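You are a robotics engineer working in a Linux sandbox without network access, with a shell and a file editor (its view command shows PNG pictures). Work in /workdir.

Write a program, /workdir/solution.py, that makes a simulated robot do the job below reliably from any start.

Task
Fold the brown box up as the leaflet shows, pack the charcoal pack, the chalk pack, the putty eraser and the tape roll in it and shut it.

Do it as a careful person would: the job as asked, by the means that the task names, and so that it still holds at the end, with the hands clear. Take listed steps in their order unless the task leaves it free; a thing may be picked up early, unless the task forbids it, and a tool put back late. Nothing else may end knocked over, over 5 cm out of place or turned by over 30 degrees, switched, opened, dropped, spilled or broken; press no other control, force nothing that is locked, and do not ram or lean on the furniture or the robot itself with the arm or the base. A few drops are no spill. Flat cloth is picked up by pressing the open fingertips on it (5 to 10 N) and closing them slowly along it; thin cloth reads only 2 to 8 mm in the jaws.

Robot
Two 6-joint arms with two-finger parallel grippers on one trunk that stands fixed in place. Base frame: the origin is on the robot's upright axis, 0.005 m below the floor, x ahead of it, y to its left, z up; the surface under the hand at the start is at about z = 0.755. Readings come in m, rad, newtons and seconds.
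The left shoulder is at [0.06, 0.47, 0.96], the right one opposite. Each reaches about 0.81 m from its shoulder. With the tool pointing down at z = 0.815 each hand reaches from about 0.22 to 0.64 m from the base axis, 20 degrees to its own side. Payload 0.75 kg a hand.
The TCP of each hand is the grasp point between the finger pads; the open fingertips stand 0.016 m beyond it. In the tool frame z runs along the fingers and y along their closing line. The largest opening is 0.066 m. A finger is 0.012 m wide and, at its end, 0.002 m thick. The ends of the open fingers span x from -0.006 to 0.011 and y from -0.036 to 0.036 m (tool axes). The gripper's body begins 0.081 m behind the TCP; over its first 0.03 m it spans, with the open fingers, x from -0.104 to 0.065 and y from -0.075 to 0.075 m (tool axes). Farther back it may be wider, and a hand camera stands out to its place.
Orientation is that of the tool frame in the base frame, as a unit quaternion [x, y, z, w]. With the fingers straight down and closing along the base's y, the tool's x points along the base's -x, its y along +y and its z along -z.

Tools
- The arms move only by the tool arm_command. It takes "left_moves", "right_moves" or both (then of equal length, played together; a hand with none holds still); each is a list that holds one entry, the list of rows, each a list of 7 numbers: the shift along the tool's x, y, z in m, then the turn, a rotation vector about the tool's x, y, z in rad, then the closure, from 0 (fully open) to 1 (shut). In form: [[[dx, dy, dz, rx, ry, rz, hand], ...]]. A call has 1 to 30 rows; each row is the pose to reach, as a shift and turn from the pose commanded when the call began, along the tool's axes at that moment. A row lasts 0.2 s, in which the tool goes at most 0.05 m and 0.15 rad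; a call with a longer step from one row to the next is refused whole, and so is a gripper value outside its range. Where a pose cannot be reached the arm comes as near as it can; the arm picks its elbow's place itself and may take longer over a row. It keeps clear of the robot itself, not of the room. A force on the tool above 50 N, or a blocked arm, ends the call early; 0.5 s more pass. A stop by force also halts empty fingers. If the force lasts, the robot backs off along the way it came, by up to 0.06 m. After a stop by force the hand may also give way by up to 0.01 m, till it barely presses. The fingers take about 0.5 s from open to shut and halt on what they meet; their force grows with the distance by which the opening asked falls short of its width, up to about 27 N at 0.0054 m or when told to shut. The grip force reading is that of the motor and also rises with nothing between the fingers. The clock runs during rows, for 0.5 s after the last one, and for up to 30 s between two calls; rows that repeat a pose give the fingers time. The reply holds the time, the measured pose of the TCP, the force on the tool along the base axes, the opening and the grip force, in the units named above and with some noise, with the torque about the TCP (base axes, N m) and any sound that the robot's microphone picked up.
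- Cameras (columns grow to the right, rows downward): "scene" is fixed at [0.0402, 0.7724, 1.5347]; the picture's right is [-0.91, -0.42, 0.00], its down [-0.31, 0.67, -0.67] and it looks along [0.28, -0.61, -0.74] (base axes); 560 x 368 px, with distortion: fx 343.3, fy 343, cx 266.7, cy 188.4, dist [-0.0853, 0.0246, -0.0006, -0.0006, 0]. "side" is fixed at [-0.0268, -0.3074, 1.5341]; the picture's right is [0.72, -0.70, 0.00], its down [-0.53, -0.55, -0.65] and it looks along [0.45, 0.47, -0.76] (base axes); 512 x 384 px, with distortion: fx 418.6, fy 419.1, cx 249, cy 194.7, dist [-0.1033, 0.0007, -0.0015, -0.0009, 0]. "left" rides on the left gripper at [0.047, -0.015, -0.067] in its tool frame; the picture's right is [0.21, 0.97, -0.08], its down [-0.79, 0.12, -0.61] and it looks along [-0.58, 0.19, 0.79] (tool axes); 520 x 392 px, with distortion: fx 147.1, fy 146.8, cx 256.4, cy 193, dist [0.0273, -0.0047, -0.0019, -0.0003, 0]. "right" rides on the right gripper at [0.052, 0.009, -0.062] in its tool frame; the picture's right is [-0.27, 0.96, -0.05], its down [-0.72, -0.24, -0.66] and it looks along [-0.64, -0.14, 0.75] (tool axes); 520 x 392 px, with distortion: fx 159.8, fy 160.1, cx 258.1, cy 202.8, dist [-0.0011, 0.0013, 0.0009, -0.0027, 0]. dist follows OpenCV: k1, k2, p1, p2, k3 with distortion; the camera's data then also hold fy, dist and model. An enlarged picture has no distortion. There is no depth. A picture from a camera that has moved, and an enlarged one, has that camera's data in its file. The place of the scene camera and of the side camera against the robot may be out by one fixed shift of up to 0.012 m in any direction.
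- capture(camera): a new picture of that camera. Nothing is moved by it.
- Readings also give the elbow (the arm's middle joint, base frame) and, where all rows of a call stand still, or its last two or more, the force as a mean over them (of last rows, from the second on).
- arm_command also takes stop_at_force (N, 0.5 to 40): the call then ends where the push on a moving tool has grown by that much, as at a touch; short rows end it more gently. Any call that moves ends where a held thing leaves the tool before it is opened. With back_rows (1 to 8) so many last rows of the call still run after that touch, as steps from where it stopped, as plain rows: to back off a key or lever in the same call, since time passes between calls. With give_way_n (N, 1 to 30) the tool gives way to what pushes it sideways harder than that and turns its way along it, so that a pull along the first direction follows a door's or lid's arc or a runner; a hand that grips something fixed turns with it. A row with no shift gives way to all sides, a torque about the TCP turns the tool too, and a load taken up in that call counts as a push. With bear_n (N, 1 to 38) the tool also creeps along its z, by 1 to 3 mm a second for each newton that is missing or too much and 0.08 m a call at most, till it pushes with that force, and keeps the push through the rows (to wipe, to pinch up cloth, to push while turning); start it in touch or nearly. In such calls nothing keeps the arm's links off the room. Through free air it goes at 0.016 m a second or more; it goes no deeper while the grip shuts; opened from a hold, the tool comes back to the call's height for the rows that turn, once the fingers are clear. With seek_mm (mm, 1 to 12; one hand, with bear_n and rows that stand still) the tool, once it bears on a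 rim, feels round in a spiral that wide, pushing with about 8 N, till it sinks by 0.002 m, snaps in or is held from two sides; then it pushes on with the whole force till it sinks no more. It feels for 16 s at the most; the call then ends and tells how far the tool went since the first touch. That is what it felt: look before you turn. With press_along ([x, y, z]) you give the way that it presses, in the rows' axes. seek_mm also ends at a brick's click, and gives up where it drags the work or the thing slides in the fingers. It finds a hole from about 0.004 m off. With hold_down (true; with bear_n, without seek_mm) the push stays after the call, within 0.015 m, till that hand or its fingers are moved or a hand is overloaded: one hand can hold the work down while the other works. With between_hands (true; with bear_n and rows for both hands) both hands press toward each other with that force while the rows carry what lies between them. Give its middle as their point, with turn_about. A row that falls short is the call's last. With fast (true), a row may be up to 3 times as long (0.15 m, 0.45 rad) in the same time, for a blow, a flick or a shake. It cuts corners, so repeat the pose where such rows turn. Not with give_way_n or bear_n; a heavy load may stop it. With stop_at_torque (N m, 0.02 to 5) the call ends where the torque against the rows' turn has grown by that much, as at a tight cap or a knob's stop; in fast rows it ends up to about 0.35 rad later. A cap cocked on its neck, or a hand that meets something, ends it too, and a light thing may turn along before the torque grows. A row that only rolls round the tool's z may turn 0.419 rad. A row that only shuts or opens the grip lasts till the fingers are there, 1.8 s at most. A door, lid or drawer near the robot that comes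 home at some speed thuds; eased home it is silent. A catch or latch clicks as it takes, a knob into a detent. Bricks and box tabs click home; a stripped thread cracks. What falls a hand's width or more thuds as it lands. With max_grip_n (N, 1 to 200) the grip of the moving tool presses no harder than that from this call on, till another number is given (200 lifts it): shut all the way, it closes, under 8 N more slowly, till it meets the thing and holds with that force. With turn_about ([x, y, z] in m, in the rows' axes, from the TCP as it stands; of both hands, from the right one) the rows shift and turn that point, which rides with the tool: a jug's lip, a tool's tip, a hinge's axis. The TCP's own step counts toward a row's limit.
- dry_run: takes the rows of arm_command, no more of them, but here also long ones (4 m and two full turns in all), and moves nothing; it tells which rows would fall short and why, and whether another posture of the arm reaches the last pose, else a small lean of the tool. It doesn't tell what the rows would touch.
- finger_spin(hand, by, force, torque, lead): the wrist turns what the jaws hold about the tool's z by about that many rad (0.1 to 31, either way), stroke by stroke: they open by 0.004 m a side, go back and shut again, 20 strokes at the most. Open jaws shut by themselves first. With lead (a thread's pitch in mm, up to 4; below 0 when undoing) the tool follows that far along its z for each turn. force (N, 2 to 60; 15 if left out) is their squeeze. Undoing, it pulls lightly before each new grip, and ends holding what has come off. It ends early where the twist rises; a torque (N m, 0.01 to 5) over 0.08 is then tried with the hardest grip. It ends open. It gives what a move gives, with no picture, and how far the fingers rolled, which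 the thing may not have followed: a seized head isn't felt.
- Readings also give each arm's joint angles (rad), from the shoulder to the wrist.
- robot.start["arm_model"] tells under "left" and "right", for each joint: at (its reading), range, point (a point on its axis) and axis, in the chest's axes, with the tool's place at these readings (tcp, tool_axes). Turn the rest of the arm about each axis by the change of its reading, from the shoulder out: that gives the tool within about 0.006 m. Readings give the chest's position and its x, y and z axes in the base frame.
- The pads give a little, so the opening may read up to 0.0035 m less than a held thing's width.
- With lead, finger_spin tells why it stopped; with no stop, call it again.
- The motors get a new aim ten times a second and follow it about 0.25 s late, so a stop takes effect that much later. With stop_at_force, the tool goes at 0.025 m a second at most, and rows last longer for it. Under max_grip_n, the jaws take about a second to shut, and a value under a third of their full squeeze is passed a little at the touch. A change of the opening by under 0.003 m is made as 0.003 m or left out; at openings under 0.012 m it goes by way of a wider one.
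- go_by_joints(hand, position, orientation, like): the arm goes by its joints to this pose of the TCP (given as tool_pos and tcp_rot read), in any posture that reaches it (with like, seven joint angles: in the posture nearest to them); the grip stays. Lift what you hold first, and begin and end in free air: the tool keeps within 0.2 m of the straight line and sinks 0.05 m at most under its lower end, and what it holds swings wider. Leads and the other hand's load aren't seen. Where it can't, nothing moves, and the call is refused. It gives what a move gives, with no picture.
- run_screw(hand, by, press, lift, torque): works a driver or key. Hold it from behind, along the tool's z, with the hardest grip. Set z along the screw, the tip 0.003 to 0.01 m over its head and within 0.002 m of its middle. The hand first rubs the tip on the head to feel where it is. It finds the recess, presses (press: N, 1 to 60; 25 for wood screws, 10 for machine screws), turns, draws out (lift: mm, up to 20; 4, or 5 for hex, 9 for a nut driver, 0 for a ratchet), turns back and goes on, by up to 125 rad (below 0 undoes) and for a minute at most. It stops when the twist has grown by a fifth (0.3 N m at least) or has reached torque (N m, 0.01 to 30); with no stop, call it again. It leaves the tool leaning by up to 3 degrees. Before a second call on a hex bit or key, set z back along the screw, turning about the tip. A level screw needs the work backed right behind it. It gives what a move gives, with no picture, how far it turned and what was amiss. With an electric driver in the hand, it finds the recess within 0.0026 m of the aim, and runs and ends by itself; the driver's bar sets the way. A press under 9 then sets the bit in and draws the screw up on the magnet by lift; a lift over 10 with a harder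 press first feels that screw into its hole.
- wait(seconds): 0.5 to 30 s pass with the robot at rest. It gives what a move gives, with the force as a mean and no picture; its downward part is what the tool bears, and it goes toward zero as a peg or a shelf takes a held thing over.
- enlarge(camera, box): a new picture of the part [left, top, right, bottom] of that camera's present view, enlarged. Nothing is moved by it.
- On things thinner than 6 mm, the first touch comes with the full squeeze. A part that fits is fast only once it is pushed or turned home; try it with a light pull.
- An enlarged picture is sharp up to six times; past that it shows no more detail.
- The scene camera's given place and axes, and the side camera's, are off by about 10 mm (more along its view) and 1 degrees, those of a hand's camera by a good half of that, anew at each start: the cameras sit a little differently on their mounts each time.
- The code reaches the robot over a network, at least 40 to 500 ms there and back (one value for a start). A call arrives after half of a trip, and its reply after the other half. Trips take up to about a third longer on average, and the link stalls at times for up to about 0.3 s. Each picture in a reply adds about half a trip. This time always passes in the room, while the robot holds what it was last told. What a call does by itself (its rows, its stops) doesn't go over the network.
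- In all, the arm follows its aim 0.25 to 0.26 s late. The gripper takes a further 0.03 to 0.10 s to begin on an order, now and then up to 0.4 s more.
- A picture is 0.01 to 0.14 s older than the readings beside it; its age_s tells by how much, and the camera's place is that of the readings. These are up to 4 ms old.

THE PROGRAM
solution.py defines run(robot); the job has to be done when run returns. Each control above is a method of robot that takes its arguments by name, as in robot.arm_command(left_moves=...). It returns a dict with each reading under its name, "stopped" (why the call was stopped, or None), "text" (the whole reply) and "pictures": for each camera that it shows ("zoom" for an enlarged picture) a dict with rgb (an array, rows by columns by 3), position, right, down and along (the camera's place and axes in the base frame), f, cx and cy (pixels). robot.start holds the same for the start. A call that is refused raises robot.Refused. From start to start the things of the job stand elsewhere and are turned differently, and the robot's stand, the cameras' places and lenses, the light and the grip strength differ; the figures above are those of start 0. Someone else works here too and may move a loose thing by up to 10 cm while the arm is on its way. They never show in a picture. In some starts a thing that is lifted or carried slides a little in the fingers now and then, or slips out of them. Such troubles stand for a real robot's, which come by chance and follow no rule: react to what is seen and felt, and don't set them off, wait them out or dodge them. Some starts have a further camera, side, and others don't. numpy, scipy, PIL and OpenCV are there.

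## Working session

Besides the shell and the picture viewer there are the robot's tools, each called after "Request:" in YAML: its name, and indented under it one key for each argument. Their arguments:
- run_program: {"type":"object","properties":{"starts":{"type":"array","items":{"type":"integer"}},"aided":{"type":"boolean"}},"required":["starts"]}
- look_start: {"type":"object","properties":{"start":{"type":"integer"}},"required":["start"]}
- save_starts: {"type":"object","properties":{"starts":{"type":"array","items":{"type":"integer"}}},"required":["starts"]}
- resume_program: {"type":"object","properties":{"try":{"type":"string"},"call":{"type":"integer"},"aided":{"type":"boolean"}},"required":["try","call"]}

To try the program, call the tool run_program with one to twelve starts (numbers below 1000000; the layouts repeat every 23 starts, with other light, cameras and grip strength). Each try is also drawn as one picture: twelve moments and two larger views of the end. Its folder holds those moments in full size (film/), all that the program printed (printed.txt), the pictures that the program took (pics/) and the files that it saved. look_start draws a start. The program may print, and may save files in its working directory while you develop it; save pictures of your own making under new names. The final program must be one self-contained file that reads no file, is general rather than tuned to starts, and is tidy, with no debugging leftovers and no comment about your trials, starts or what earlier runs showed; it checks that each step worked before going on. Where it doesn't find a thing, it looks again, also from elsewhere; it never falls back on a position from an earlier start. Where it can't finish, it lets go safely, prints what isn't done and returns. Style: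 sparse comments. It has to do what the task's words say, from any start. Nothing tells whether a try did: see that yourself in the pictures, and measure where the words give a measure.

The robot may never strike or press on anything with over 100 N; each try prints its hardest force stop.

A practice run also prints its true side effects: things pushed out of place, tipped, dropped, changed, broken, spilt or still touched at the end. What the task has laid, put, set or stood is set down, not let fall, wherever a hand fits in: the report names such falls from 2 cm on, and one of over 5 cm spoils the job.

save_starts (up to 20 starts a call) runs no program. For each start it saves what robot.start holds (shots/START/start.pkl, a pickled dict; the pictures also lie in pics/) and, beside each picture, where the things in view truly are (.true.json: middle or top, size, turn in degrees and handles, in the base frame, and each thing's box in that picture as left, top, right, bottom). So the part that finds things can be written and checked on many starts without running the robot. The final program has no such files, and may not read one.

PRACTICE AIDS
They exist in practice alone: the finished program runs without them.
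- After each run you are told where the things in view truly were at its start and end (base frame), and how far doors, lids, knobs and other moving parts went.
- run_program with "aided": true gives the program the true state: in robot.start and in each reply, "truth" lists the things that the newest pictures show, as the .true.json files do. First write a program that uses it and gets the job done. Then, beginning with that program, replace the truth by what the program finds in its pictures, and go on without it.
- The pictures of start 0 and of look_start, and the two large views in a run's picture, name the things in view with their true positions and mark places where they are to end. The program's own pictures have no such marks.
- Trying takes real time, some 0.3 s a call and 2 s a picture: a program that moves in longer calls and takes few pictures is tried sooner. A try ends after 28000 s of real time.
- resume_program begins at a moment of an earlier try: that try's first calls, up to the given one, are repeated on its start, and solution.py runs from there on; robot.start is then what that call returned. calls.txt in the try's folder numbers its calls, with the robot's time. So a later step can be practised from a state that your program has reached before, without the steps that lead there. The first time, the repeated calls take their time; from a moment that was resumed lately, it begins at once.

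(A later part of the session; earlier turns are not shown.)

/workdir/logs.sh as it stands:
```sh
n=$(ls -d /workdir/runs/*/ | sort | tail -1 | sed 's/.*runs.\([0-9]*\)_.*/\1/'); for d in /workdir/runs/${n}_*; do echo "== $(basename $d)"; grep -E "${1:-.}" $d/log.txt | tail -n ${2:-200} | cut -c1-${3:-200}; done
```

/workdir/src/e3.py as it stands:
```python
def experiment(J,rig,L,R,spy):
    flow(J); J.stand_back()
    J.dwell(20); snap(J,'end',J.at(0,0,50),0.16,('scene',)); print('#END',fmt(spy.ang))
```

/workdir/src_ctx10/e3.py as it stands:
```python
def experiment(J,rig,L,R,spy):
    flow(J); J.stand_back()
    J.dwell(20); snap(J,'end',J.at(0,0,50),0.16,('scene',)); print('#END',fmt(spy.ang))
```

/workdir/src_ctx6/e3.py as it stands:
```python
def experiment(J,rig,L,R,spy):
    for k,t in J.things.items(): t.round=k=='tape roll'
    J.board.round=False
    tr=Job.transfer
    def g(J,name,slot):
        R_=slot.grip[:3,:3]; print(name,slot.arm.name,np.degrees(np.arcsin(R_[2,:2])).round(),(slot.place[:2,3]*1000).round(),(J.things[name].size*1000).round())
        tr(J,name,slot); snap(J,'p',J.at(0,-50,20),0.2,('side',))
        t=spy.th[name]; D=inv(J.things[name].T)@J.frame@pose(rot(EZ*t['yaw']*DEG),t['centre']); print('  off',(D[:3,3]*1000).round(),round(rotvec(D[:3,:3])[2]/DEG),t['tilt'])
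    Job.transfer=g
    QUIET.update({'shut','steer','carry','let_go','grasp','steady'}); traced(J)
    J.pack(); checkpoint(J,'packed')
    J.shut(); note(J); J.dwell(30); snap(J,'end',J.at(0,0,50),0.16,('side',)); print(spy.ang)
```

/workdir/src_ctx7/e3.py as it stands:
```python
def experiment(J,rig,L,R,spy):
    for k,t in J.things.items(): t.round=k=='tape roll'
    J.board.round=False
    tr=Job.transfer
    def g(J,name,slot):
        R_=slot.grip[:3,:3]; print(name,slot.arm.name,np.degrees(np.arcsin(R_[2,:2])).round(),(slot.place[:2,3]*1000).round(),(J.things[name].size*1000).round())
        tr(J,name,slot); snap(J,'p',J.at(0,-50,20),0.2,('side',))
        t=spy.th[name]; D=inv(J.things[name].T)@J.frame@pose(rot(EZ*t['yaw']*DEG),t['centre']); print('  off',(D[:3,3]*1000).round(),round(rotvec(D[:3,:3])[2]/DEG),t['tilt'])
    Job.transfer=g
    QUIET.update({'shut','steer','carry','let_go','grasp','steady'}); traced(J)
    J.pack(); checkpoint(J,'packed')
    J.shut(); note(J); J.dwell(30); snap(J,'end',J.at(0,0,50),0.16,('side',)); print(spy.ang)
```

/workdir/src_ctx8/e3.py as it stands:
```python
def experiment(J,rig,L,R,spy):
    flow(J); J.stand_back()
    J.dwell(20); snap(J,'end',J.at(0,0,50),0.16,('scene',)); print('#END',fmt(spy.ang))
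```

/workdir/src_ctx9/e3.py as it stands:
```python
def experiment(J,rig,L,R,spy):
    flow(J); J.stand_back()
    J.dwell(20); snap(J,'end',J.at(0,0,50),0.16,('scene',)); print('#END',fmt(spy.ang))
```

Request:
run_program:
  starts: [17,9]

```text
start 17: the program ran to its end; ended at 2024 s after 755 calls; force stops 0; side effects: none; picture: runs/080_start17/film.png
truly, at the start (base frame, m): brown box middle [0.441, 0.307, 0.754], turned 4.0 degrees; charcoal pack middle [0.618, 0.036, 0.771], turned 110.0 degrees; brown box inside top [0.441, 0.309, 0.756], turned 4.0 degrees; chalk pack middle [0.548, -0.001, 0.77], turned -97.0 degrees; putty eraser middle [0.477, -0.033, 0.769], turned -158.0 degrees; tape roll middle [0.412, -0.042, 0.771], turned 166.0 degrees; brown box back wall middle [0.433, 0.426, 0.754], turned to -0.0 degrees (shut 90.0, open 0.0); brown box left side middle [0.327, 0.299, 0.754], turned to 0.0 degrees (shut 90.0, open 0.0); brown box left back ear middle [0.319, 0.418, 0.754], turned to 0.0 degrees (shut 90.0, open 0.0); brown box right side middle [0.555, 0.315, 0.754], turned to 0.0 degrees (shut 90.0, open 0.0); brown box right back ear middle [0.546, 0.434, 0.754], turned to 0.0 degrees (shut 90.0, open 0.0); brown box front wall middle [0.449, 0.188, 0.754], turned to -0.0 degrees (shut 90.0, open 0.0); brown box lid middle [0.425, 0.54, 0.754], turned to 0.0 degrees (shut 90.0, open 0.0); brown box wall top middle [0.451, 0.162, 0.754], turned to 0.0 degrees (shut 90.0, open 0.0); brown box left front ear middle [0.336, 0.178, 0.754], turned to -0.0 degrees (shut 90.0, open 0.0); brown box left lid wing middle [0.32, 0.536, 0.754], turned to 0.0 degrees (shut 90.0, open 0.0)
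truly, at the end (base frame, m): brown box middle [0.409, 0.171, 0.754], turned 8.0 degrees; charcoal pack middle [0.409, 0.177, 0.765], turned 8.0 degrees; brown box inside top [0.408, 0.172, 0.756], turned 8.0 degrees; chalk pack middle [0.382, 0.232, 0.764], turned -171.0 degrees; putty eraser middle [0.455, 0.13, 0.764], turned -157.0 degrees; tape roll middle [0.377, 0.12, 0.766], turned 112.0 degrees; brown box left back ear middle [0.33, 0.254, 0.777], turned to 89.4 degrees (shut 90.0, open 0.0); brown box back wall middle [0.396, 0.267, 0.777], turned to 87.3 degrees (shut 90.0, open 0.0); brown box left lid wing middle [0.324, 0.164, 0.779], turned to 96.2 degrees (shut 90.0, open 0.0); brown box left side middle [0.318, 0.158, 0.777], turned to 89.4 degrees (shut 90.0, open 0.0); brown box lid middle [0.408, 0.178, 0.797], turned to 94.2 degrees (shut 90.0, open 0.0); brown box right back ear middle [0.462, 0.272, 0.777], turned to 89.4 degrees (shut 90.0, open 0.0); brown box wall top middle [0.421, 0.078, 0.8], turned to 79.9 degrees (shut 90.0, open 0.0); brown box left front ear middle [0.358, 0.07, 0.777], turned to 89.6 degrees (shut 90.0, open 0.0); brown box right lid wing middle [0.493, 0.186, 0.779], turned to 93.7 degrees (shut 90.0, open 0.0); brown box right side middle [0.499, 0.183, 0.777], turned to 89.4 degrees (shut 90.0, open 0.0)
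truly, parts that move: brown box back wall turns from 90 (shut) to 0 (open) degrees: -0 at the start, -1.7 to 90.5 on the way, 87.3 at the end; brown box left side turns from 90 (shut) to 0 (open) degrees: 0 at the start, 0 to 137.1 on the way, 89.4 at the end; brown box left back ear turns from 90 (shut) to 0 (open) degrees: 0 at the start, -3.8 to 145.3 on the way, 89.4 at the end; brown box right side turns from 90 (shut) to 0 (open) degrees: 0 at the start, 0 to 137.4 on the way, 89.4 at the end; brown box right back ear turns from 90 (shut) to 0 (open) degrees: 0 at the start, -4.4 to 145.6 on the way, 89.4 at the end; brown box front wall turns from 90 (shut) to 0 (open) degrees: -0 at the start, -3.1 to 90.7 on the way, 89.5 at the end; brown box lid turns from 90 (shut) to 0 (open) degrees: 0 at the start, -3 to 94.2 on the way, 94.2 at the end; brown box wall top turns from 90 (shut) to 0 (open) degrees: 0 at the start, -0.1 to 90.4 on the way, 79.9 at the end

start 9: the program ran to its end; ended at 1772 s after 792 calls; force stops 0; side effects: none; picture: runs/080_start9/film.png
truly, at the start (base frame, m): brown box middle [0.462, 0.166, 0.754], turned 3.0 degrees; charcoal pack middle [0.569, -0.139, 0.769], turned -82.0 degrees; brown box inside top [0.462, 0.168, 0.756], turned 3.0 degrees; chalk pack middle [0.472, -0.139, 0.77], turned 106.0 degrees; putty eraser middle [0.412, -0.162, 0.769], turned -34.0 degrees; tape roll middle [0.322, -0.158, 0.77], turned 105.0 degrees; narrow green board middle [0.434, -0.158, 0.757], turned -86.0 degrees; red drape middle [0.338, -0.384, 0.771], its own corners [[0.308, -0.364, 0.753], [0.253, -0.426, 0.769], [0.403, -0.451, 0.753], [0.371, -0.299, 0.753]], 28% lying open; brown box inner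 wall middle [0.47, -0.004, 0.754], turned to 0.0 degrees (shut 90.0, open 0.0); brown box left side middle [0.348, 0.161, 0.754], turned to 0.0 degrees (shut 90.0, open 0.0); brown box left front ear middle [0.353, 0.04, 0.754], turned to -0.0 degrees (shut 90.0, open 0.0); brown box wall top middle [0.468, 0.021, 0.754], turned to 0.0 degrees (shut 90.0, open 0.0); wooden tray middle [0.532, -0.415, 0.765], turned -98.0 degrees; brown box front wall middle [0.467, 0.047, 0.754], turned to -0.0 degrees (shut 90.0, open 0.0); brown box left back ear middle [0.343, 0.28, 0.754], turned to 0.0 degrees (shut 90.0, open 0.0); brown box right front ear middle [0.581, 0.05, 0.754], turned to -0.0 degrees (shut 90.0, open 0.0)
truly, at the end (base frame, m): brown box middle [0.388, 0.022, 0.754], turned 6.0 degrees; charcoal pack middle [0.433, 0.06, 0.764], turned -83.0 degrees; brown box inside top [0.388, 0.024, 0.756], turned 6.0 degrees; chalk pack middle [0.351, 0.038, 0.765], turned -174.0 degrees; putty eraser middle [0.433, -0.036, 0.764], turned -175.0 degrees; tape roll middle [0.364, -0.029, 0.765], turned 98.0 degrees; red drape middle [0.338, -0.384, 0.771], its own corners [[0.308, -0.364, 0.753], [0.253, -0.426, 0.769], [0.403, -0.451, 0.753], [0.371, -0.299, 0.753]], 28% lying open; brown box left back ear middle [0.313, 0.108, 0.777], turned to 89.4 degrees (shut 90.0, open 0.0); brown box back wall middle [0.378, 0.119, 0.777], turned to 87.3 degrees (shut 90.0, open 0.0); brown box left front ear middle [0.335, -0.077, 0.777], turned to 89.6 degrees (shut 90.0, open 0.0); brown box wall top middle [0.398, -0.071, 0.8], turned to 77.4 degrees (shut 90.0, open 0.0); narrow green board middle [0.436, -0.157, 0.757], turned -86.0 degrees; brown box right back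 ear middle [0.444, 0.122, 0.777], turned to 89.4 degrees (shut 90.0, open 0.0); brown box front wall middle [0.398, -0.074, 0.777], turned to 89.5 degrees (shut 90.0, open 0.0); brown box inner wall middle [0.397, -0.067, 0.779], turned to 101.4 degrees (shut 90.0, open 0.0); brown box lid flap middle [0.397, -0.063, 0.776], turned to 85.4 degrees (shut 90.0, open 0.0)
truly, parts that move: brown box inner wall turns from 90 (shut) to 0 (open) degrees: 0 at the start, 0 to 129.1 on the way, 101.4 at the end; brown box left side turns from 90 (shut) to 0 (open) degrees: 0 at the start, -0.1 to 136.4 on the way, 89.4 at the end; brown box left front ear turns from 90 (shut) to 0 (open) degrees: -0 at the start, -2.7 to 145.9 on the way, 89.6 at the end; brown box wall top turns from 90 (shut) to 0 (open) degrees: 0 at the start, 0 to 85.8 on the way, 77.4 at the end; brown box front wall turns from 90 (shut) to 0 (open) degrees: -0 at the start, -1.7 to 90.7 on the way, 89.5 at the end; brown box left back ear turns from 90 (shut) to 0 (open) degrees: 0 at the start, -2.9 to 145.5 on the way, 89.4 at the end; brown box right front ear turns from 90 (shut) to 0 (open) degrees: -0 at the start, -4.1 to 146.7 on the way, 89.6 at the end; brown box back wall turns from 90 (shut) to 0 (open) degrees: -0 at the start, -2 to 90.5 on the way, 87.3 at the end
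```

View /workdir/runs/080_start9/film.png

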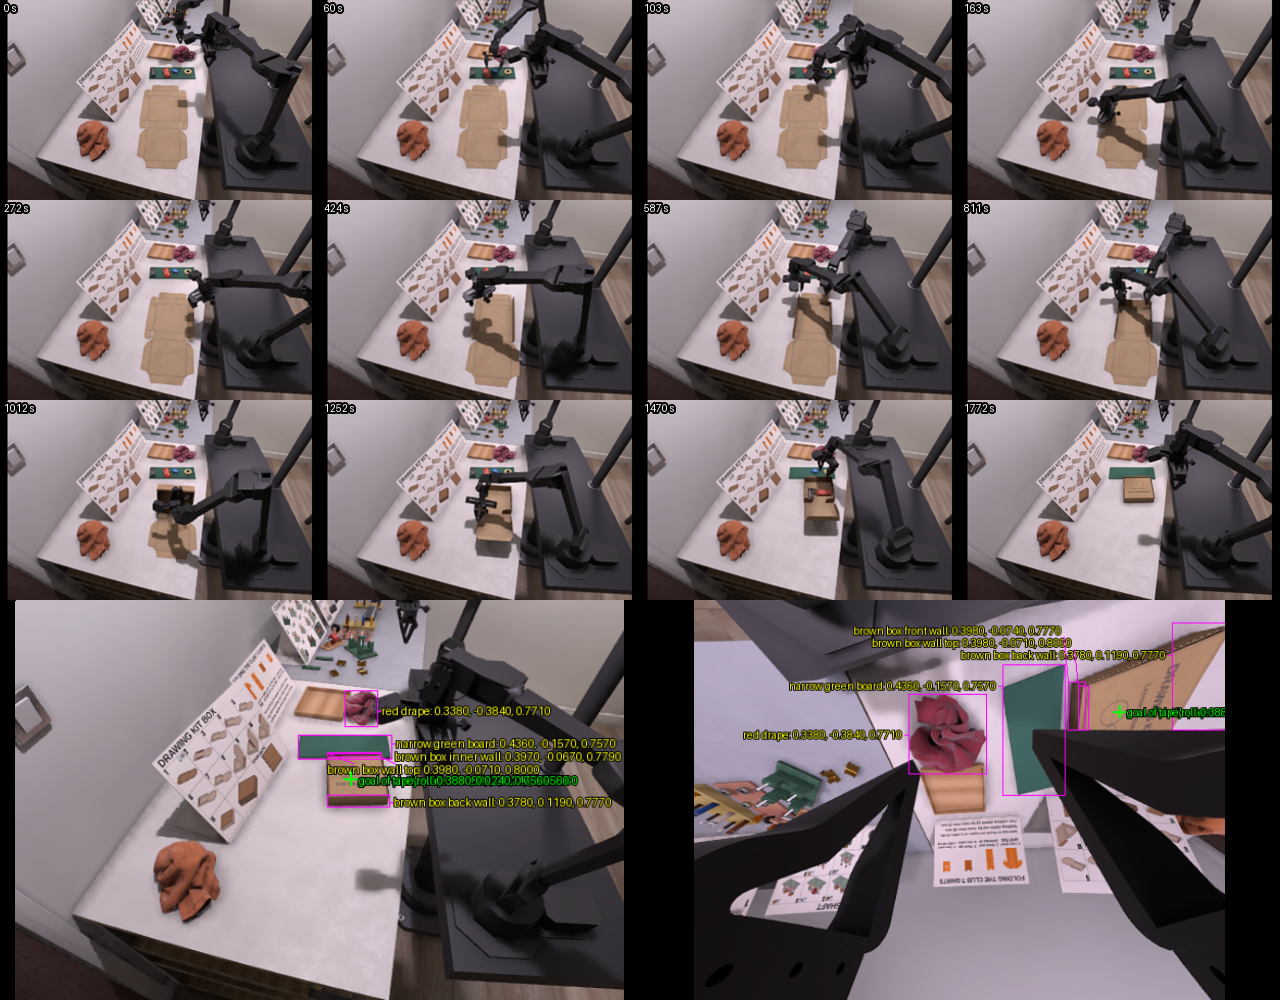

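```bash
cd /workdir; cat runs/080_start9/printed.txt runs/080_start17/printed.txt | head; ls runs/080_start9; cp -r src src_ctx11; cat src/shut.py
```

```text
calls.txt
film
film.png
pics
printed.txt
solution.py


class Closer(Loader):
    def ajar(self, opening, flap=None):
        """The box with its lid this many degrees short of shut."""
        return self.box.bent({'back': min(180 - opening, 90), 'lid': max(90 - opening, 0), 'flap': flap or self.box.angles['flap']})

    def on_lid(self, s, opening, off=0):
        place = self.ajar(opening).point('lid', 0, np.interp(opening, (40, 110), (255, 300)), -1.5 - off)
        x, _, z = apply(inv(self.box.crease('back')), place) / MM
        return s.at(self.box, x, z, np.interp(opening, (25, 90, 155), (-25, -38, -62)), 0)

    def on_flap(self, s, roll, opening, flap, off=0):
        """The lower fingertip lies on the flap, the upper one covers the lid."""
        x, _, z = apply(inv(self.box.crease('front')), self.ajar(opening, flap).point('flap', 0, 346, -1.5 - off)) / MM
        gap = (22 * math.sin(flap * DEG) + np.interp(flap, (75, 90), (5, 2))) / math.sin((opening - roll) * DEG)
        return s.at(self.box, x, z, roll, gap, -1), gap * MM

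    def tuck_flap(self):
        """The left hand brings the lid over and backs the box up, while the right one bends the flap in behind the front wall."""
        rig, left, right = self.rig, self.left, self.right
        first, rest = 180 - self.box.angles['back'] - self.box.angles['lid'], self.box.angles['flap']

        def pushing(s):
            return [backed(self.on_lid(s, first, 22), 35), self.on_lid(s, first, 22)] + [self.on_lid(s, a) for a in (*np.linspace(first, 40, 10), 20)]

        def catching(grip):
            return [self.on_flap(*grip, *stage)[0] for stage in ((24, rest, 20), (23, rest, 6), (19, rest + 3))]

        def backing(option):
            s, roll = option
            return [s.at(self.box, x, z, roll, 0) for x, z in ((-22, 75), (-22, 36), (-2.5, 36), (120, 85), (120, 64), (120, 48))]

        poses = pushing(self.steady(self.ridge_holds((0, -30)), stances('back', [0]), pushing, Box(self.box.T)))
        self.travel(left, poses[0], 0)
        rig.move(left, poses[1:-1])
        rig.move(right, [raised(right.goal, 12), backed(raised(right.goal, 12), 60)], step=5 * MM)
        rig.move(left, poses[-1:], step=5 * MM)
        self.box = self.ajar(20)
        grip = self.choose(right, [(cost - roll / 12, (s, roll)) for cost, s in stances('front', (0, -20), (0, 10, -10)) for roll in range(-20, -61, -5)], catching, 35 * MM)
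        poses = catching(grip)
        self.travel(right, poses[0], self.on_flap(*grip, 19, rest)[1])
        rig.move(right, poses[1:2])
        rig.settle(right)
        rig.move(right, poses[2:], step=3 * MM)
        self.rise(left, 40)
        options = [(cost + abs(roll + 40) / 60, (s, roll)) for cost, s in stances('back', [grip[0].along]) for roll in (-30, -40, -50)]
        behind = backing(self.choose(left, options, backing, 0))
        self.travel(left, behind[0], 0)
        rig.move(left, behind[1:2])
        rig.settle(left)
        rig.move(left, behind[2:3], step=3 * MM)
        for opening, flap in [*zip(np.linspace(19, 16, 8), np.linspace(rest + 6, 106, 8)), (15, 107), (13.5, 107), (12, 106), (10, 104), (8, 102)]:
            push = self.way(0, 3.5 * min((flap - rest) / (100 - rest), 1))
            rig.steer({right: (*self.on_flap(*grip, opening, flap), push), left: (behind[2], 0, -push)})
        rig.move(right, [right.goal])
        rig.move(left, behind[1::-1] + behind[3:4], step=7 * MM)
        rig.move(left, behind[4:5], step=3 * MM)
        rig.move(right, [pose(None, self.way(0, v, w) * MM) @ right.goal for v, w in ((-8, 3), (-30, 20))], step=3 * MM)
        rig.move(left, behind[5:], step=3 * MM, push=-4 * EZ)
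        self.box = self.ajar(3, 90)
        self.withdraw(right)
        self.rise(left, 50)

    def press_lid(self):
        arm, spot = self.left, self.at(0, -62, 46.5)
        T = self.choose(arm, [(abs(turn) / 900, self.leaning(arm, spot, turn)) for turn in (0, 90, -90)], lambda T: [raised(T, 70), T], 0)
        self.approach(arm, T, 0, 70, 40)
        for force in (2, 4, 6, 9, 12, 16):
            if arm.error()[2] > -1 * MM:
                break
            self.rig.move(arm, [T], push=-force * EZ, rest=1)
        self.dwell(10)
        self.box = self.ajar(0, 88)
        self.withdraw(arm)

    def shut(self):
        for attempt in range(4):
            self.look({'back': (range(24, 91, 8), 3), 'lid': (45, 20), 'flap': (60, 25)}, ['base'])
            opening = 180 - self.box.angles['back'] - self.box.angles['lid']
            if attempt and opening < 6:
                return
            if opening > 10:
                if self.box.angles['flap'] < 46:
                    self.fold_flap()
                self.tuck_flap()
            self.press_lid()
        raise Trouble('the lid does not stay shut')
```

```bash
cd /workdir && python3 build.py src/e3.py
```

```text
(no output)
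```

Request:
run_program:
  starts: [60,61,62,64,65,46]
  aided: true

```text
start 60: the program ran to its end; ended at 1584 s after 697 calls; force stops 0; side effects: none; picture: runs/081_start60/film.png
truly, at the start (base frame, m): brown box middle [0.458, 0.309, 0.76], turned 6.0 degrees; charcoal pack middle [0.603, 0.051, 0.776], turned 127.0 degrees; brown box inside top [0.458, 0.311, 0.761], turned 6.0 degrees; chalk pack middle [0.525, 0.007, 0.775], turned -67.0 degrees; putty eraser middle [0.442, 0.005, 0.774], turned 129.0 degrees; tape roll middle [0.386, -0.041, 0.775], turned -3.0 degrees; narrow green board middle [0.499, 0.011, 0.762], turned -70.0 degrees; brown box left side middle [0.345, 0.296, 0.76], turned to 0.0 degrees (shut 90.0, open 0.0); brown box left back ear middle [0.332, 0.414, 0.76], turned to 0.0 degrees (shut 90.0, open 0.0); brown box back wall middle [0.445, 0.427, 0.76], turned to -0.0 degrees (shut 90.0, open 0.0); brown box left front ear middle [0.359, 0.175, 0.76], turned to -0.0 degrees (shut 90.0, open 0.0); brown box inner wall middle [0.477, 0.139, 0.76], turned to 0.0 degrees (shut 90.0, open 0.0); brown box front wall middle [0.472, 0.19, 0.76], turned to -0.0 degrees (shut 90.0, open 0.0); brown box wall top middle [0.474, 0.165, 0.76], turned to -0.0 degrees (shut 90.0, open 0.0); red drape middle [0.503, -0.262, 0.777], its own corners [[0.469, -0.252, 0.759], [0.434, -0.327, 0.775], [0.587, -0.309, 0.759], [0.512, -0.172, 0.759]], 28% lying open; brown box right side middle [0.572, 0.322, 0.76], turned to 0.0 degrees (shut 90.0, open 0.0)
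truly, at the end (base frame, m): brown box middle [0.394, 0.348, 0.76], turned -24.0 degrees; charcoal pack middle [0.603, 0.051, 0.776], turned 127.0 degrees; brown box inside top [0.395, 0.349, 0.761], turned -24.0 degrees; chalk pack middle [0.525, 0.007, 0.775], turned -67.0 degrees; putty eraser middle [0.442, 0.005, 0.774], turned 129.0 degrees; tape roll middle [0.386, -0.041, 0.775], turned -3.0 degrees; brown box inner wall middle [0.338, 0.223, 0.796], turned to 61.2 degrees (shut 90.0, open 0.0); brown box right front ear middle [0.416, 0.233, 0.786], turned to 85.9 degrees (shut 90.0, open 0.0); brown box wall top middle [0.336, 0.218, 0.773], turned to 36.9 degrees (shut 90.0, open 0.0); brown box left front ear middle [0.293, 0.286, 0.786], turned to 81.8 degrees (shut 90.0, open 0.0); brown box right side middle [0.48, 0.309, 0.782], turned to 81.7 degrees (shut 90.0, open 0.0); brown box front wall middle [0.345, 0.239, 0.765], turned to 13.7 degrees (shut 90.0, open 0.0); brown box left side middle [0.307, 0.387, 0.782], turned to 81.2 degrees (shut 90.0, open 0.0); brown box right back ear middle [0.496, 0.406, 0.786], turned to 85.5 degrees (shut 90.0, open 0.0); brown box left back ear middle [0.369, 0.463, 0.786], turned to 86.2 degrees (shut 90.0, open 0.0); brown box back wall middle [0.441, 0.453, 0.772], turned to 33.9 degrees (shut 90.0, open 0.0)
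truly, parts that move: brown box left side turns from 90 (shut) to 0 (open) degrees: 0 at the start, 0 to 136.4 on the way, 81.2 at the end; brown box left back ear turns from 90 (shut) to 0 (open) degrees: 0 at the start, -3.2 to 146 on the way, 86.2 at the end; brown box back wall turns from 90 (shut) to 0 (open) degrees: -0 at the start, -2.7 to 86.5 on the way, 33.9 at the end; brown box left front ear turns from 90 (shut) to 0 (open) degrees: -0 at the start, -2.5 to 145.5 on the way, 81.8 at the end; brown box inner wall turns from 90 (shut) to 0 (open) degrees: 0 at the start, 0 to 127.8 on the way, 61.2 at the end; brown box front wall turns from 90 (shut) to 0 (open) degrees: -0 at the start, -3 to 90.8 on the way, 13.7 at the end; brown box wall top turns from 90 (shut) to 0 (open) degrees: -0 at the start, -0 to 81.8 on the way, 36.9 at the end; brown box right side turns from 90 (shut) to 0 (open) degrees: 0 at the start, -0.1 to 137.5 on the way, 81.7 at the end

start 61: the program ran to its end; ended at 1907 s after 861 calls; force stops 0; side effects: none; picture: runs/081_start61/film.png
truly, at the start (base frame, m): brown box middle [0.437, 0.188, 0.754], turned 4.0 degrees; charcoal pack middle [0.555, -0.121, 0.77], turned 108.0 degrees; brown box inside top [0.437, 0.19, 0.756], turned 4.0 degrees; chalk pack middle [0.483, -0.119, 0.77], turned 77.0 degrees; putty eraser middle [0.426, -0.104, 0.769], turned 5.0 degrees; tape roll middle [0.358, -0.093, 0.771], turned 163.0 degrees; brown box left side middle [0.323, 0.181, 0.754], turned to 0.0 degrees (shut 90.0, open 0.0); brown box left back ear middle [0.316, 0.299, 0.754], turned to 0.0 degrees (shut 90.0, open 0.0); brown box back wall middle [0.43, 0.307, 0.754], turned to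 -0.0 degrees (shut 90.0, open 0.0); brown box left front ear middle [0.331, 0.059, 0.754], turned to -0.0 degrees (shut 90.0, open 0.0); brown box front wall middle [0.445, 0.069, 0.754], turned to -0.0 degrees (shut 90.0, open 0.0); narrow green board middle [0.451, -0.105, 0.757], turned -102.0 degrees; brown box wall top middle [0.447, 0.043, 0.754], turned to -0.0 degrees (shut 90.0, open 0.0); brown box right side middle [0.551, 0.195, 0.754], turned to 0.0 degrees (shut 90.0, open 0.0); brown box right back ear middle [0.544, 0.314, 0.754], turned to 0.0 degrees (shut 90.0, open 0.0); brown box left lid wing middle [0.318, 0.417, 0.754], turned to 0.0 degrees (shut 90.0, open 0.0)
truly, at the end (base frame, m): brown box middle [0.417, 0.106, 0.754], turned 3.0 degrees; charcoal pack middle [0.384, 0.139, 0.764], turned 92.0 degrees; brown box inside top [0.417, 0.107, 0.756], turned 3.0 degrees; chalk pack middle [0.449, 0.081, 0.765], turned 78.0 degrees; putty eraser middle [0.38, 0.043, 0.764], turned 3.0 degrees; tape roll middle [0.462, 0.165, 0.766], turned -131.0 degrees; brown box left back ear middle [0.346, 0.195, 0.777], turned to 89.4 degrees (shut 90.0, open 0.0); red drape middle [0.406, -0.323, 0.771], its own corners [[0.374, -0.307, 0.753], [0.327, -0.374, 0.77], [0.478, -0.382, 0.753], [0.43, -0.235, 0.753]], 28% lying open; brown box back wall middle [0.412, 0.203, 0.777], turned to 87.4 degrees (shut 90.0, open 0.0); brown box left lid wing middle [0.332, 0.106, 0.778], turned to 96.2 degrees (shut 90.0, open 0.0); brown box left side middle [0.326, 0.101, 0.777], turned to 89.5 degrees (shut 90.0, open 0.0); brown box lid middle [0.417, 0.113, 0.796], turned to 94.7 degrees (shut 90.0, open 0.0); brown box right back ear middle [0.478, 0.203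, 0.777], turned to 89.4 degrees (shut 90.0, open 0.0); narrow green board middle [0.451, -0.105, 0.757], turned -102.0 degrees; brown box right lid wing middle [0.502, 0.115, 0.778], turned to 96.2 degrees (shut 90.0, open 0.0)
truly, parts that move: brown box left side turns from 90 (shut) to 0 (open) degrees: 0 at the start, 0 to 134.9 on the way, 89.5 at the end; brown box left back ear turns from 90 (shut) to 0 (open) degrees: 0 at the start, -3.7 to 145.4 on the way, 89.4 at the end; brown box back wall turns from 90 (shut) to 0 (open) degrees: -0 at the start, -3.9 to 90.5 on the way, 87.4 at the end; brown box left front ear turns from 90 (shut) to 0 (open) degrees: -0 at the start, -1.1 to 144 on the way, 89.6 at the end; brown box front wall turns from 90 (shut) to 0 (open) degrees: -0 at the start, -2.3 to 90.6 on the way, 89.6 at the end; brown box wall top turns from 90 (shut) to 0 (open) degrees: -0 at the start, -0 to 89.9 on the way, 75.9 at the end; brown box right side turns from 90 (shut) to 0 (open) degrees: 0 at the start, 0 to 136.1 on the way, 89.5 at the end; brown box right back ear turns from 90 (shut) to 0 (open) degrees: 0 at the start, -4.2 to 144.9 on the way, 89.4 at the end

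start 62: the program ran to its end; ended at 1884 s after 809 calls; force stops 0; side effects: none; picture: runs/081_start62/film.png
truly, at the start (base frame, m): brown box middle [0.429, 0.153, 0.749], turned 9.0 degrees; charcoal pack middle [0.561, -0.155, 0.765], turned -104.0 degrees; brown box inside top [0.429, 0.154, 0.751], turned 9.0 degrees; chalk pack middle [0.485, -0.154, 0.765], turned 106.0 degrees; putty eraser middle [0.421, -0.169, 0.765], turned -129.0 degrees; tape roll middle [0.331, -0.169, 0.766], turned 71.0 degrees; brown box left side middle [0.316, 0.135, 0.749], turned to 0.0 degrees (shut 90.0, open 0.0); narrow green board middle [0.446, -0.171, 0.752], turned -82.0 degrees; brown box left front ear middle [0.335, 0.015, 0.749], turned to -0.0 degrees (shut 90.0, open 0.0); brown box left back ear middle [0.298, 0.252, 0.749], turned to 0.0 degrees (shut 90.0, open 0.0); brown box inner wall middle [0.456, -0.016, 0.749], turned to 0.0 degrees (shut 90.0, open 0.0); brown box wall top middle [0.452, 0.009, 0.749], turned to 0.0 degrees (shut 90.0, open 0.0); brown box front wall middle [0.448, 0.035, 0.749], turned to -0.0 degrees (shut 90.0, open 0.0); red drape middle [0.455, -0.364, 0.766], its own corners [[0.422, -0.352, 0.748], [0.382, -0.424, 0.765], [0.533, -0.416, 0.748], [0.47, -0.274, 0.748]], 28% lying open; brown box back wall middle [0.41, 0.27, 0.749], turned to -0.0 degrees (shut 90.0, open 0.0); brown box left lid wing middle [0.289, 0.37, 0.749], turned to 0.0 degrees (shut 90.0, open 0.0)
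truly, at the end (base frame, m): brown box middle [0.392, 0.006, 0.749], turned 2.0 degrees; charcoal pack middle [0.349, 0.029, 0.759], turned -104.0 degrees; brown box inside top [0.392, 0.008, 0.751], turned 2.0 degrees; chalk pack middle [0.391, -0.023, 0.759], turned 76.0 degrees; putty eraser middle [0.443, -0.042, 0.76], turned 77.0 degrees; tape roll middle [0.432, 0.059, 0.761], turned 15.0 degrees; red drape middle [0.455, -0.364, 0.766], its own corners [[0.422, -0.352, 0.748], [0.382, -0.424, 0.765], [0.533, -0.416, 0.748], [0.47, -0.274, 0.748]], 28% lying open; brown box left back ear middle [0.323, 0.098, 0.772], turned to 89.5 degrees (shut 90.0, open 0.0); brown box wall top middle [0.394, -0.087, 0.795], turned to 80.5 degrees (shut 90.0, open 0.0); brown box left front ear middle [0.331, -0.089, 0.772], turned to 89.6 degrees (shut 90.0, open 0.0); brown box back wall middle [0.389, 0.104, 0.772], turned to 87.3 degrees (shut 90.0, open 0.0); brown box front wall middle [0.395, -0.091, 0.772], turned to 89.4 degrees (shut 90.0, open 0.0); brown box inner wall middle [0.394, -0.084, 0.773], turned to 98.5 degrees (shut 90.0, open 0.0); narrow green board middle [0.445, -0.171, 0.752], turned -82.0 degrees; brown box lid flap middle [0.394, -0.079, 0.771], turned to 85.4 degrees (shut 90.0, open 0.0); brown box right back ear middle [0.456, 0.101, 0.772], turned to 89.5 degrees (shut 90.0, open 0.0)
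truly, parts that move: brown box left side turns from 90 (shut) to 0 (open) degrees: 0 at the start, -0.4 to 136.7 on the way, 89.4 at the end; brown box left front ear turns from 90 (shut) to 0 (open) degrees: -0 at the start, -3.2 to 145 on the way, 89.6 at the end; brown box left back ear turns from 90 (shut) to 0 (open) degrees: 0 at the start, -3.4 to 145.6 on the way, 89.5 at the end; brown box inner wall turns from 90 (shut) to 0 (open) degrees: 0 at the start, 0 to 126.6 on the way, 98.5 at the end; brown box wall top turns from 90 (shut) to 0 (open) degrees: 0 at the start, 0 to 82 on the way, 80.5 at the end; brown box front wall turns from 90 (shut) to 0 (open) degrees: -0 at the start, -1.6 to 90.7 on the way, 89.4 at the end; brown box back wall turns from 90 (shut) to 0 (open) degrees: -0 at the start, -1.8 to 90.5 on the way, 87.3 at the end; brown box left lid wing turns from 90 (shut) to 0 (open) degrees: 0 at the start, 0 to 162.9 on the way, 96.8 at the end

start 64: the program ran to its end; ended at 1991 s after 882 calls; force stops 0; side effects: none; picture: runs/081_start64/film.png
truly, at the start (base frame, m): brown box middle [0.385, 0.099, 0.756], turned 10.0 degrees; charcoal pack middle [0.605, -0.207, 0.771], turned -79.0 degrees; brown box inside top [0.385, 0.101, 0.757], turned 10.0 degrees; chalk pack middle [0.511, -0.203, 0.771], turned 92.0 degrees; putty eraser middle [0.449, -0.174, 0.77], turned -79.0 degrees; tape roll middle [0.375, -0.206, 0.772], turned -131.0 degrees; brown box left side middle [0.273, 0.079, 0.756], turned to 0.0 degrees (shut 90.0, open 0.0); brown box front wall middle [0.407, -0.018, 0.756], turned to -0.0 degrees (shut 90.0, open 0.0); brown box left front ear middle [0.295, -0.041, 0.756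], turned to -0.0 degrees (shut 90.0, open 0.0); brown box wall top middle [0.411, -0.044, 0.756], turned to -0.0 degrees (shut 90.0, open 0.0); brown box back wall middle [0.364, 0.217, 0.756], turned to -0.0 degrees (shut 90.0, open 0.0); brown box inner wall middle [0.416, -0.069, 0.756], turned to 0.0 degrees (shut 90.0, open 0.0); brown box right side middle [0.498, 0.12, 0.756], turned to 0.0 degrees (shut 90.0, open 0.0); brown box left back ear middle [0.252, 0.196, 0.756], turned to 0.0 degrees (shut 90.0, open 0.0); narrow green board middle [0.492, -0.196, 0.758], turned -92.0 degrees; brown box right front ear middle [0.519, 0.0, 0.756], turned to -0.0 degrees (shut 90.0, open 0.0)
truly, at the end (base frame, m): brown box middle [0.388, 0.009, 0.756], turned -1.0 degrees; charcoal pack middle [0.605, -0.207, 0.771], turned -79.0 degrees; brown box inside top [0.388, 0.01, 0.757], turned -1.0 degrees; chalk pack middle [0.35, 0.046, 0.766], turned 90.0 degrees; putty eraser middle [0.419, -0.05, 0.765], turned 180.0 degrees; tape roll middle [0.351, -0.039, 0.767], turned -172.0 degrees; narrow green board middle [0.492, -0.196, 0.758], turned -92.0 degrees; wooden tray middle [0.714, -0.383, 0.767], turned -76.0 degrees; red drape middle [0.523, -0.428, 0.773], its own corners [[0.487, -0.422, 0.755], [0.46, -0.5, 0.771], [0.608, -0.466, 0.755], [0.521, -0.336, 0.755]], 28% lying open; brown box lid flap middle [0.391, 0.306, 0.883], turned to 58.9 degrees (shut 90.0, open 0.0); brown box wall top middle [0.388, -0.085, 0.801], turned to 81.7 degrees (shut 90.0, open 0.0); brown box front wall middle [0.388, -0.088, 0.779], turned to 89.4 degrees (shut 90.0, open 0.0); brown box right side middle [0.48, 0.008, 0.779], turned to 89.1 degrees (shut 90.0, open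 0.0); brown box inner wall middle [0.388, -0.081, 0.78], turned to 97.2 degrees (shut 90.0, open 0.0); brown box left lid wing middle [0.306, 0.22, 0.838], turned to 97.3 degrees (shut 90.0, open 0.0); folding card middle [0.926, -0.268, 0.861], turned -76.0 degrees
truly, parts that move: brown box left side turns from 90 (shut) to 0 (open) degrees: 0 at the start, -0.1 to 132.4 on the way, 89.4 at the end; brown box front wall turns from 90 (shut) to 0 (open) degrees: -0 at the start, -2.8 to 90.7 on the way, 89.4 at the end; brown box left front ear turns from 90 (shut) to 0 (open) degrees: -0 at the start, -1.6 to 147.5 on the way, 89.6 at the end; brown box wall top turns from 90 (shut) to 0 (open) degrees: -0 at the start, -0.1 to 91.5 on the way, 81.7 at the end; brown box back wall turns from 90 (shut) to 0 (open) degrees: -0 at the start, -1.7 to 83.8 on the way, 29.6 at the end; brown box inner wall turns from 90 (shut) to 0 (open) degrees: 0 at the start, 0 to 123.9 on the way, 97.2 at the end; brown box right side turns from 90 (shut) to 0 (open) degrees: 0 at the start, -0.5 to 137.6 on the way, 89.1 at the end; brown box left back ear turns from 90 (shut) to 0 (open) degrees: 0 at the start, -0.2 to 145.7 on the way, 86.1 at the end

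start 65: the program ran to its end; ended at 2041 s after 823 calls; force stops 0; side effects: none; picture: runs/081_start65/film.png
truly, at the start (base frame, m): brown box middle [0.449, 0.172, 0.742], turned 3.0 degrees; charcoal pack middle [0.544, -0.11, 0.759], turned 86.0 degrees; brown box inside top [0.449, 0.174, 0.744], turned 3.0 degrees; chalk pack middle [0.467, -0.098, 0.758], turned -150.0 degrees; putty eraser middle [0.373, -0.085, 0.757], turned -111.0 degrees; tape roll middle [0.294, -0.124, 0.759], turned -143.0 degrees; brown box left side middle [0.335, 0.166, 0.742], turned to 0.0 degrees (shut 90.0, open 0.0); brown box left back ear middle [0.329, 0.285, 0.742], turned to 0.0 degrees (shut 90.0, open 0.0); brown box back wall middle [0.442, 0.291, 0.742], turned to -0.0 degrees (shut 90.0, open 0.0); narrow green board middle [0.418, -0.106, 0.745], turned -93.0 degrees; brown box left front ear middle [0.341, 0.045, 0.742], turned to -0.0 degrees (shut 90.0, open 0.0); brown box front wall middle [0.455, 0.053, 0.742], turned to -0.0 degrees (shut 90.0, open 0.0); brown box wall top middle [0.456, 0.027, 0.742], turned to -0.0 degrees (shut 90.0, open 0.0); brown box right side middle [0.563, 0.178, 0.742], turned to 0.0 degrees (shut 90.0, open 0.0); brown box left lid wing middle [0.332, 0.403, 0.742], turned to 0.0 degrees (shut 90.0, open 0.0); brown box right back ear middle [0.556, 0.297, 0.742], turned to 0.0 degrees (shut 90.0, open 0.0)
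truly, at the end (base frame, m): brown box middle [0.401, 0.068, 0.742], turned -3.0 degrees; charcoal pack middle [0.363, 0.096, 0.753], turned 72.0 degrees; brown box inside top [0.401, 0.069, 0.744], turned -3.0 degrees; chalk pack middle [0.398, 0.039, 0.752], turned -109.0 degrees; putty eraser middle [0.45, 0.016, 0.752], turned -109.0 degrees; tape roll middle [0.445, 0.113, 0.753], turned -12.0 degrees; red drape middle [0.379, -0.345, 0.76], its own corners [[0.347, -0.326, 0.742], [0.295, -0.39, 0.758], [0.443, -0.41, 0.742], [0.409, -0.259, 0.742]], 29% lying open; brown box left back ear middle [0.34, 0.164, 0.765], turned to 89.7 degrees (shut 90.0, open 0.0); brown box back wall middle [0.406, 0.165, 0.765], turned to 87.4 degrees (shut 90.0, open 0.0); brown box left lid wing middle [0.316, 0.077, 0.767], turned to 96.5 degrees (shut 90.0, open 0.0); brown box left side middle [0.31, 0.072, 0.765], turned to 89.5 degrees (shut 90.0, open 0.0); brown box lid middle [0.402, 0.075, 0.784], turned to 94.7 degrees (shut 90.0, open 0.0); brown box right back ear middle [0.472, 0.157, 0.765], turned to 89.7 degrees (shut 90.0, open 0.0); narrow green board middle [0.418, -0.106, 0.745], turned -93.0 degrees; brown box wall top middle [0.396, -0.026, 0.789], turned to 73.8 degrees (shut 90.0, open 0.0); brown box left front ear middle [0.333, -0.022, 0.765], turned to 89.6 degrees (shut 90.0, open 0.0)
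truly, parts that move: brown box left side turns from 90 (shut) to 0 (open) degrees: 0 at the start, 0 to 138.2 on the way, 89.5 at the end; brown box left back ear turns from 90 (shut) to 0 (open) degrees: 0 at the start, -5.6 to 145.3 on the way, 89.7 at the end; brown box back wall turns from 90 (shut) to 0 (open) degrees: -0 at the start, -2.2 to 90.5 on the way, 87.4 at the end; brown box left front ear turns from 90 (shut) to 0 (open) degrees: -0 at the start, -5.4 to 144.7 on the way, 89.6 at the end; brown box front wall turns from 90 (shut) to 0 (open) degrees: -0 at the start, -2.2 to 90.7 on the way, 89.6 at the end; brown box wall top turns from 90 (shut) to 0 (open) degrees: -0 at the start, -0.1 to 86.3 on the way, 73.8 at the end; brown box right side turns from 90 (shut) to 0 (open) degrees: 0 at the start, 0 to 137.3 on the way, 89.5 at the end; brown box left lid wing turns from 90 (shut) to 0 (open) degrees: 0 at the start, 0 to 162.3 on the way, 96.5 at the end

start 46: the program ran to its end; ended at 1966 s after 855 calls; force stops 0; side effects: none; picture: runs/081_start46/film.png
truly, at the start (base frame, m): brown box middle [0.468, 0.219, 0.756], turned 13.0 degrees; charcoal pack middle [0.326, -0.111, 0.771], turned 107.0 degrees; brown box inside top [0.468, 0.221, 0.758], turned 13.0 degrees; chalk pack middle [0.409, -0.101, 0.771], turned 160.0 degrees; putty eraser middle [0.484, -0.08, 0.771], turned 111.0 degrees; tape roll middle [0.576, -0.013, 0.771], turned -128.0 degrees; brown box left front ear middle [0.386, 0.074, 0.756], turned to -0.0 degrees (shut 90.0, open 0.0); brown box left side middle [0.357, 0.193, 0.756], turned to 0.0 degrees (shut 90.0, open 0.0); narrow green board middle [0.447, -0.073, 0.758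], turned 108.0 degrees; red drape middle [0.419, -0.323, 0.773], its own corners [[0.386, -0.309, 0.755], [0.342, -0.379, 0.772], [0.495, -0.379, 0.755], [0.438, -0.234, 0.755]], 28% lying open; brown box front wall middle [0.496, 0.103, 0.756], turned to -0.0 degrees (shut 90.0, open 0.0); brown box wall top middle [0.502, 0.078, 0.756], turned to -0.0 degrees (shut 90.0, open 0.0); brown box left back ear middle [0.33, 0.308, 0.756], turned to 0.0 degrees (shut 90.0, open 0.0); brown box inner wall middle [0.508, 0.053, 0.756], turned to 0.0 degrees (shut 90.0, open 0.0); brown box back wall middle [0.44, 0.335, 0.756], turned to -0.0 degrees (shut 90.0, open 0.0); wooden tray middle [0.616, -0.323, 0.766], turned -89.0 degrees
truly, at the end (base frame, m): brown box middle [0.38, 0.111, 0.756], turned -2.0 degrees; charcoal pack middle [0.326, -0.111, 0.771], turned 107.0 degrees; brown box inside top [0.38, 0.113, 0.758], turned -2.0 degrees; chalk pack middle [0.409, 0.082, 0.766], turned -92.0 degrees; putty eraser middle [0.336, 0.054, 0.766], turned 179.0 degrees; tape roll middle [0.34, 0.116, 0.767], turned -87.0 degrees; brown box wall top middle [0.377, 0.018, 0.802], turned to 78.9 degrees (shut 90.0, open 0.0); brown box left front ear middle [0.314, 0.02, 0.779], turned to 89.6 degrees (shut 90.0, open 0.0); brown box front wall middle [0.377, 0.014, 0.779], turned to 89.5 degrees (shut 90.0, open 0.0); narrow green board middle [0.447, -0.073, 0.758], turned 108.0 degrees; brown box inner wall middle [0.377, 0.022, 0.78], turned to 100.1 degrees (shut 90.0, open 0.0); brown box right front ear middle [0.44, 0.016, 0.779], turned to 89.6 degrees (shut 90.0, open 0.0); red drape middle [0.419, -0.323, 0.773], its own corners [[0.386, -0.309, 0.755], [0.342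, -0.379, 0.772], [0.495, -0.379, 0.755], [0.438, -0.234, 0.755]], 28% lying open; brown box left side middle [0.288, 0.114, 0.779], turned to 89.3 degrees (shut 90.0, open 0.0); brown box right side middle [0.471, 0.109, 0.779], turned to 89.5 degrees (shut 90.0, open 0.0); brown box left back ear middle [0.316, 0.208, 0.779], turned to 86.3 degrees (shut 90.0, open 0.0)
truly, parts that move: brown box left front ear turns from 90 (shut) to 0 (open) degrees: -0 at the start, -2.6 to 145.4 on the way, 89.6 at the end; brown box left side turns from 90 (shut) to 0 (open) degrees: 0 at the start, -0.3 to 136.4 on the way, 89.3 at the end; brown box front wall turns from 90 (shut) to 0 (open) degrees: -0 at the start, -2.6 to 90.7 on the way, 89.5 at the end; brown box wall top turns from 90 (shut) to 0 (open) degrees: -0 at the start, -0 to 92.2 on the way, 78.9 at the end; brown box left back ear turns from 90 (shut) to 0 (open) degrees: 0 at the start, -2.8 to 146.2 on the way, 86.3 at the end; brown box inner wall turns from 90 (shut) to 0 (open) degrees: 0 at the start, 0 to 131.5 on the way, 100.1 at the end; brown box back wall turns from 90 (shut) to 0 (open) degrees: -0 at the start, -2.7 to 85.5 on the way, 28.6 at the end; brown box right side turns from 90 (shut) to 0 (open) degrees: 0 at the start, -0.3 to 137 on the way, 89.5 at the end
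```

```bash
cd /workdir; ./logs.sh 'TROUBLE|END|force on' 8 220
```

```text
== 081_start46
#678 TROUBLE 18 the charcoal pack is no longer there @ pack:1926 transfer:1900 pick_up:1886
#730 TROUBLE 19 the charcoal pack is no longer there @ pack:1926 transfer:1900 pick_up:1886
#755 TROUBLE 19 the charcoal pack is no longer there @ pack:1926 transfer:1900 pick_up:1886
#780 TROUBLE 19 the charcoal pack is no longer there @ pack:1926 transfer:1900 pick_up:1886
#805 TROUBLE 19 the charcoal pack is no longer there @ pack:1926 transfer:1900 pick_up:1886
#830 TROUBLE 19 the charcoal pack is no longer there @ pack:1926 transfer:1900 pick_up:1886
#855 TROUBLE 19 the charcoal pack is no longer there @ pack:1926 transfer:1900 pick_up:1886
#END GAVE UP the charcoal pack is no longer there
== 081_start60
#526 TROUBLE 10 the box is not to be seen @ raise_back:1672 confirm:1236 dev_look:2234
#551 TROUBLE 10 a wall of the box is not in the fingers @ raise_back:1665 grasp:1458
#END GAVE UP the box does not look as it should
== 081_start61
#705 TROUBLE 18 the chalk pack is no longer there @ pack:1926 transfer:1900 pick_up:1886
#END lid=95 top=76 w-=96 s-=90 inner=103 flap=85 fe-=90 front=90 be-=89 back=87 w+=96 s+=90 be+=89
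== 081_start62
#689 TROUBLE 19 the chalk pack is no longer there @ pack:1926 transfer:1900 pick_up:1886
#END lid=94 top=80 w-=97 s-=89 flap=85 inner=98 front=89 fe-=90 w+=97 back=87 s+=89 be-=90 be+=90
== 081_start64
#646 TROUBLE 16 the charcoal pack is no longer there @ pack:1926 transfer:1900 pick_up:1886
#757 TROUBLE 19 the charcoal pack is no longer there @ pack:1926 transfer:1900 pick_up:1886
#782 TROUBLE 19 the charcoal pack is no longer there @ pack:1926 transfer:1900 pick_up:1886
#807 TROUBLE 19 the charcoal pack is no longer there @ pack:1926 transfer:1900 pick_up:1886
#832 TROUBLE 19 the charcoal pack is no longer there @ pack:1926 transfer:1900 pick_up:1886
#857 TROUBLE 19 the charcoal pack is no longer there @ pack:1926 transfer:1900 pick_up:1886
#882 TROUBLE 19 the charcoal pack is no longer there @ pack:1926 transfer:1900 pick_up:1886
#END GAVE UP the charcoal pack is no longer there
== 081_start65
#END lid=95 top=74 w-=96 s-=90 inner=105 flap=85 front=90 fe-=90 w+=95 back=87 s+=90 be-=90 be+=90
```

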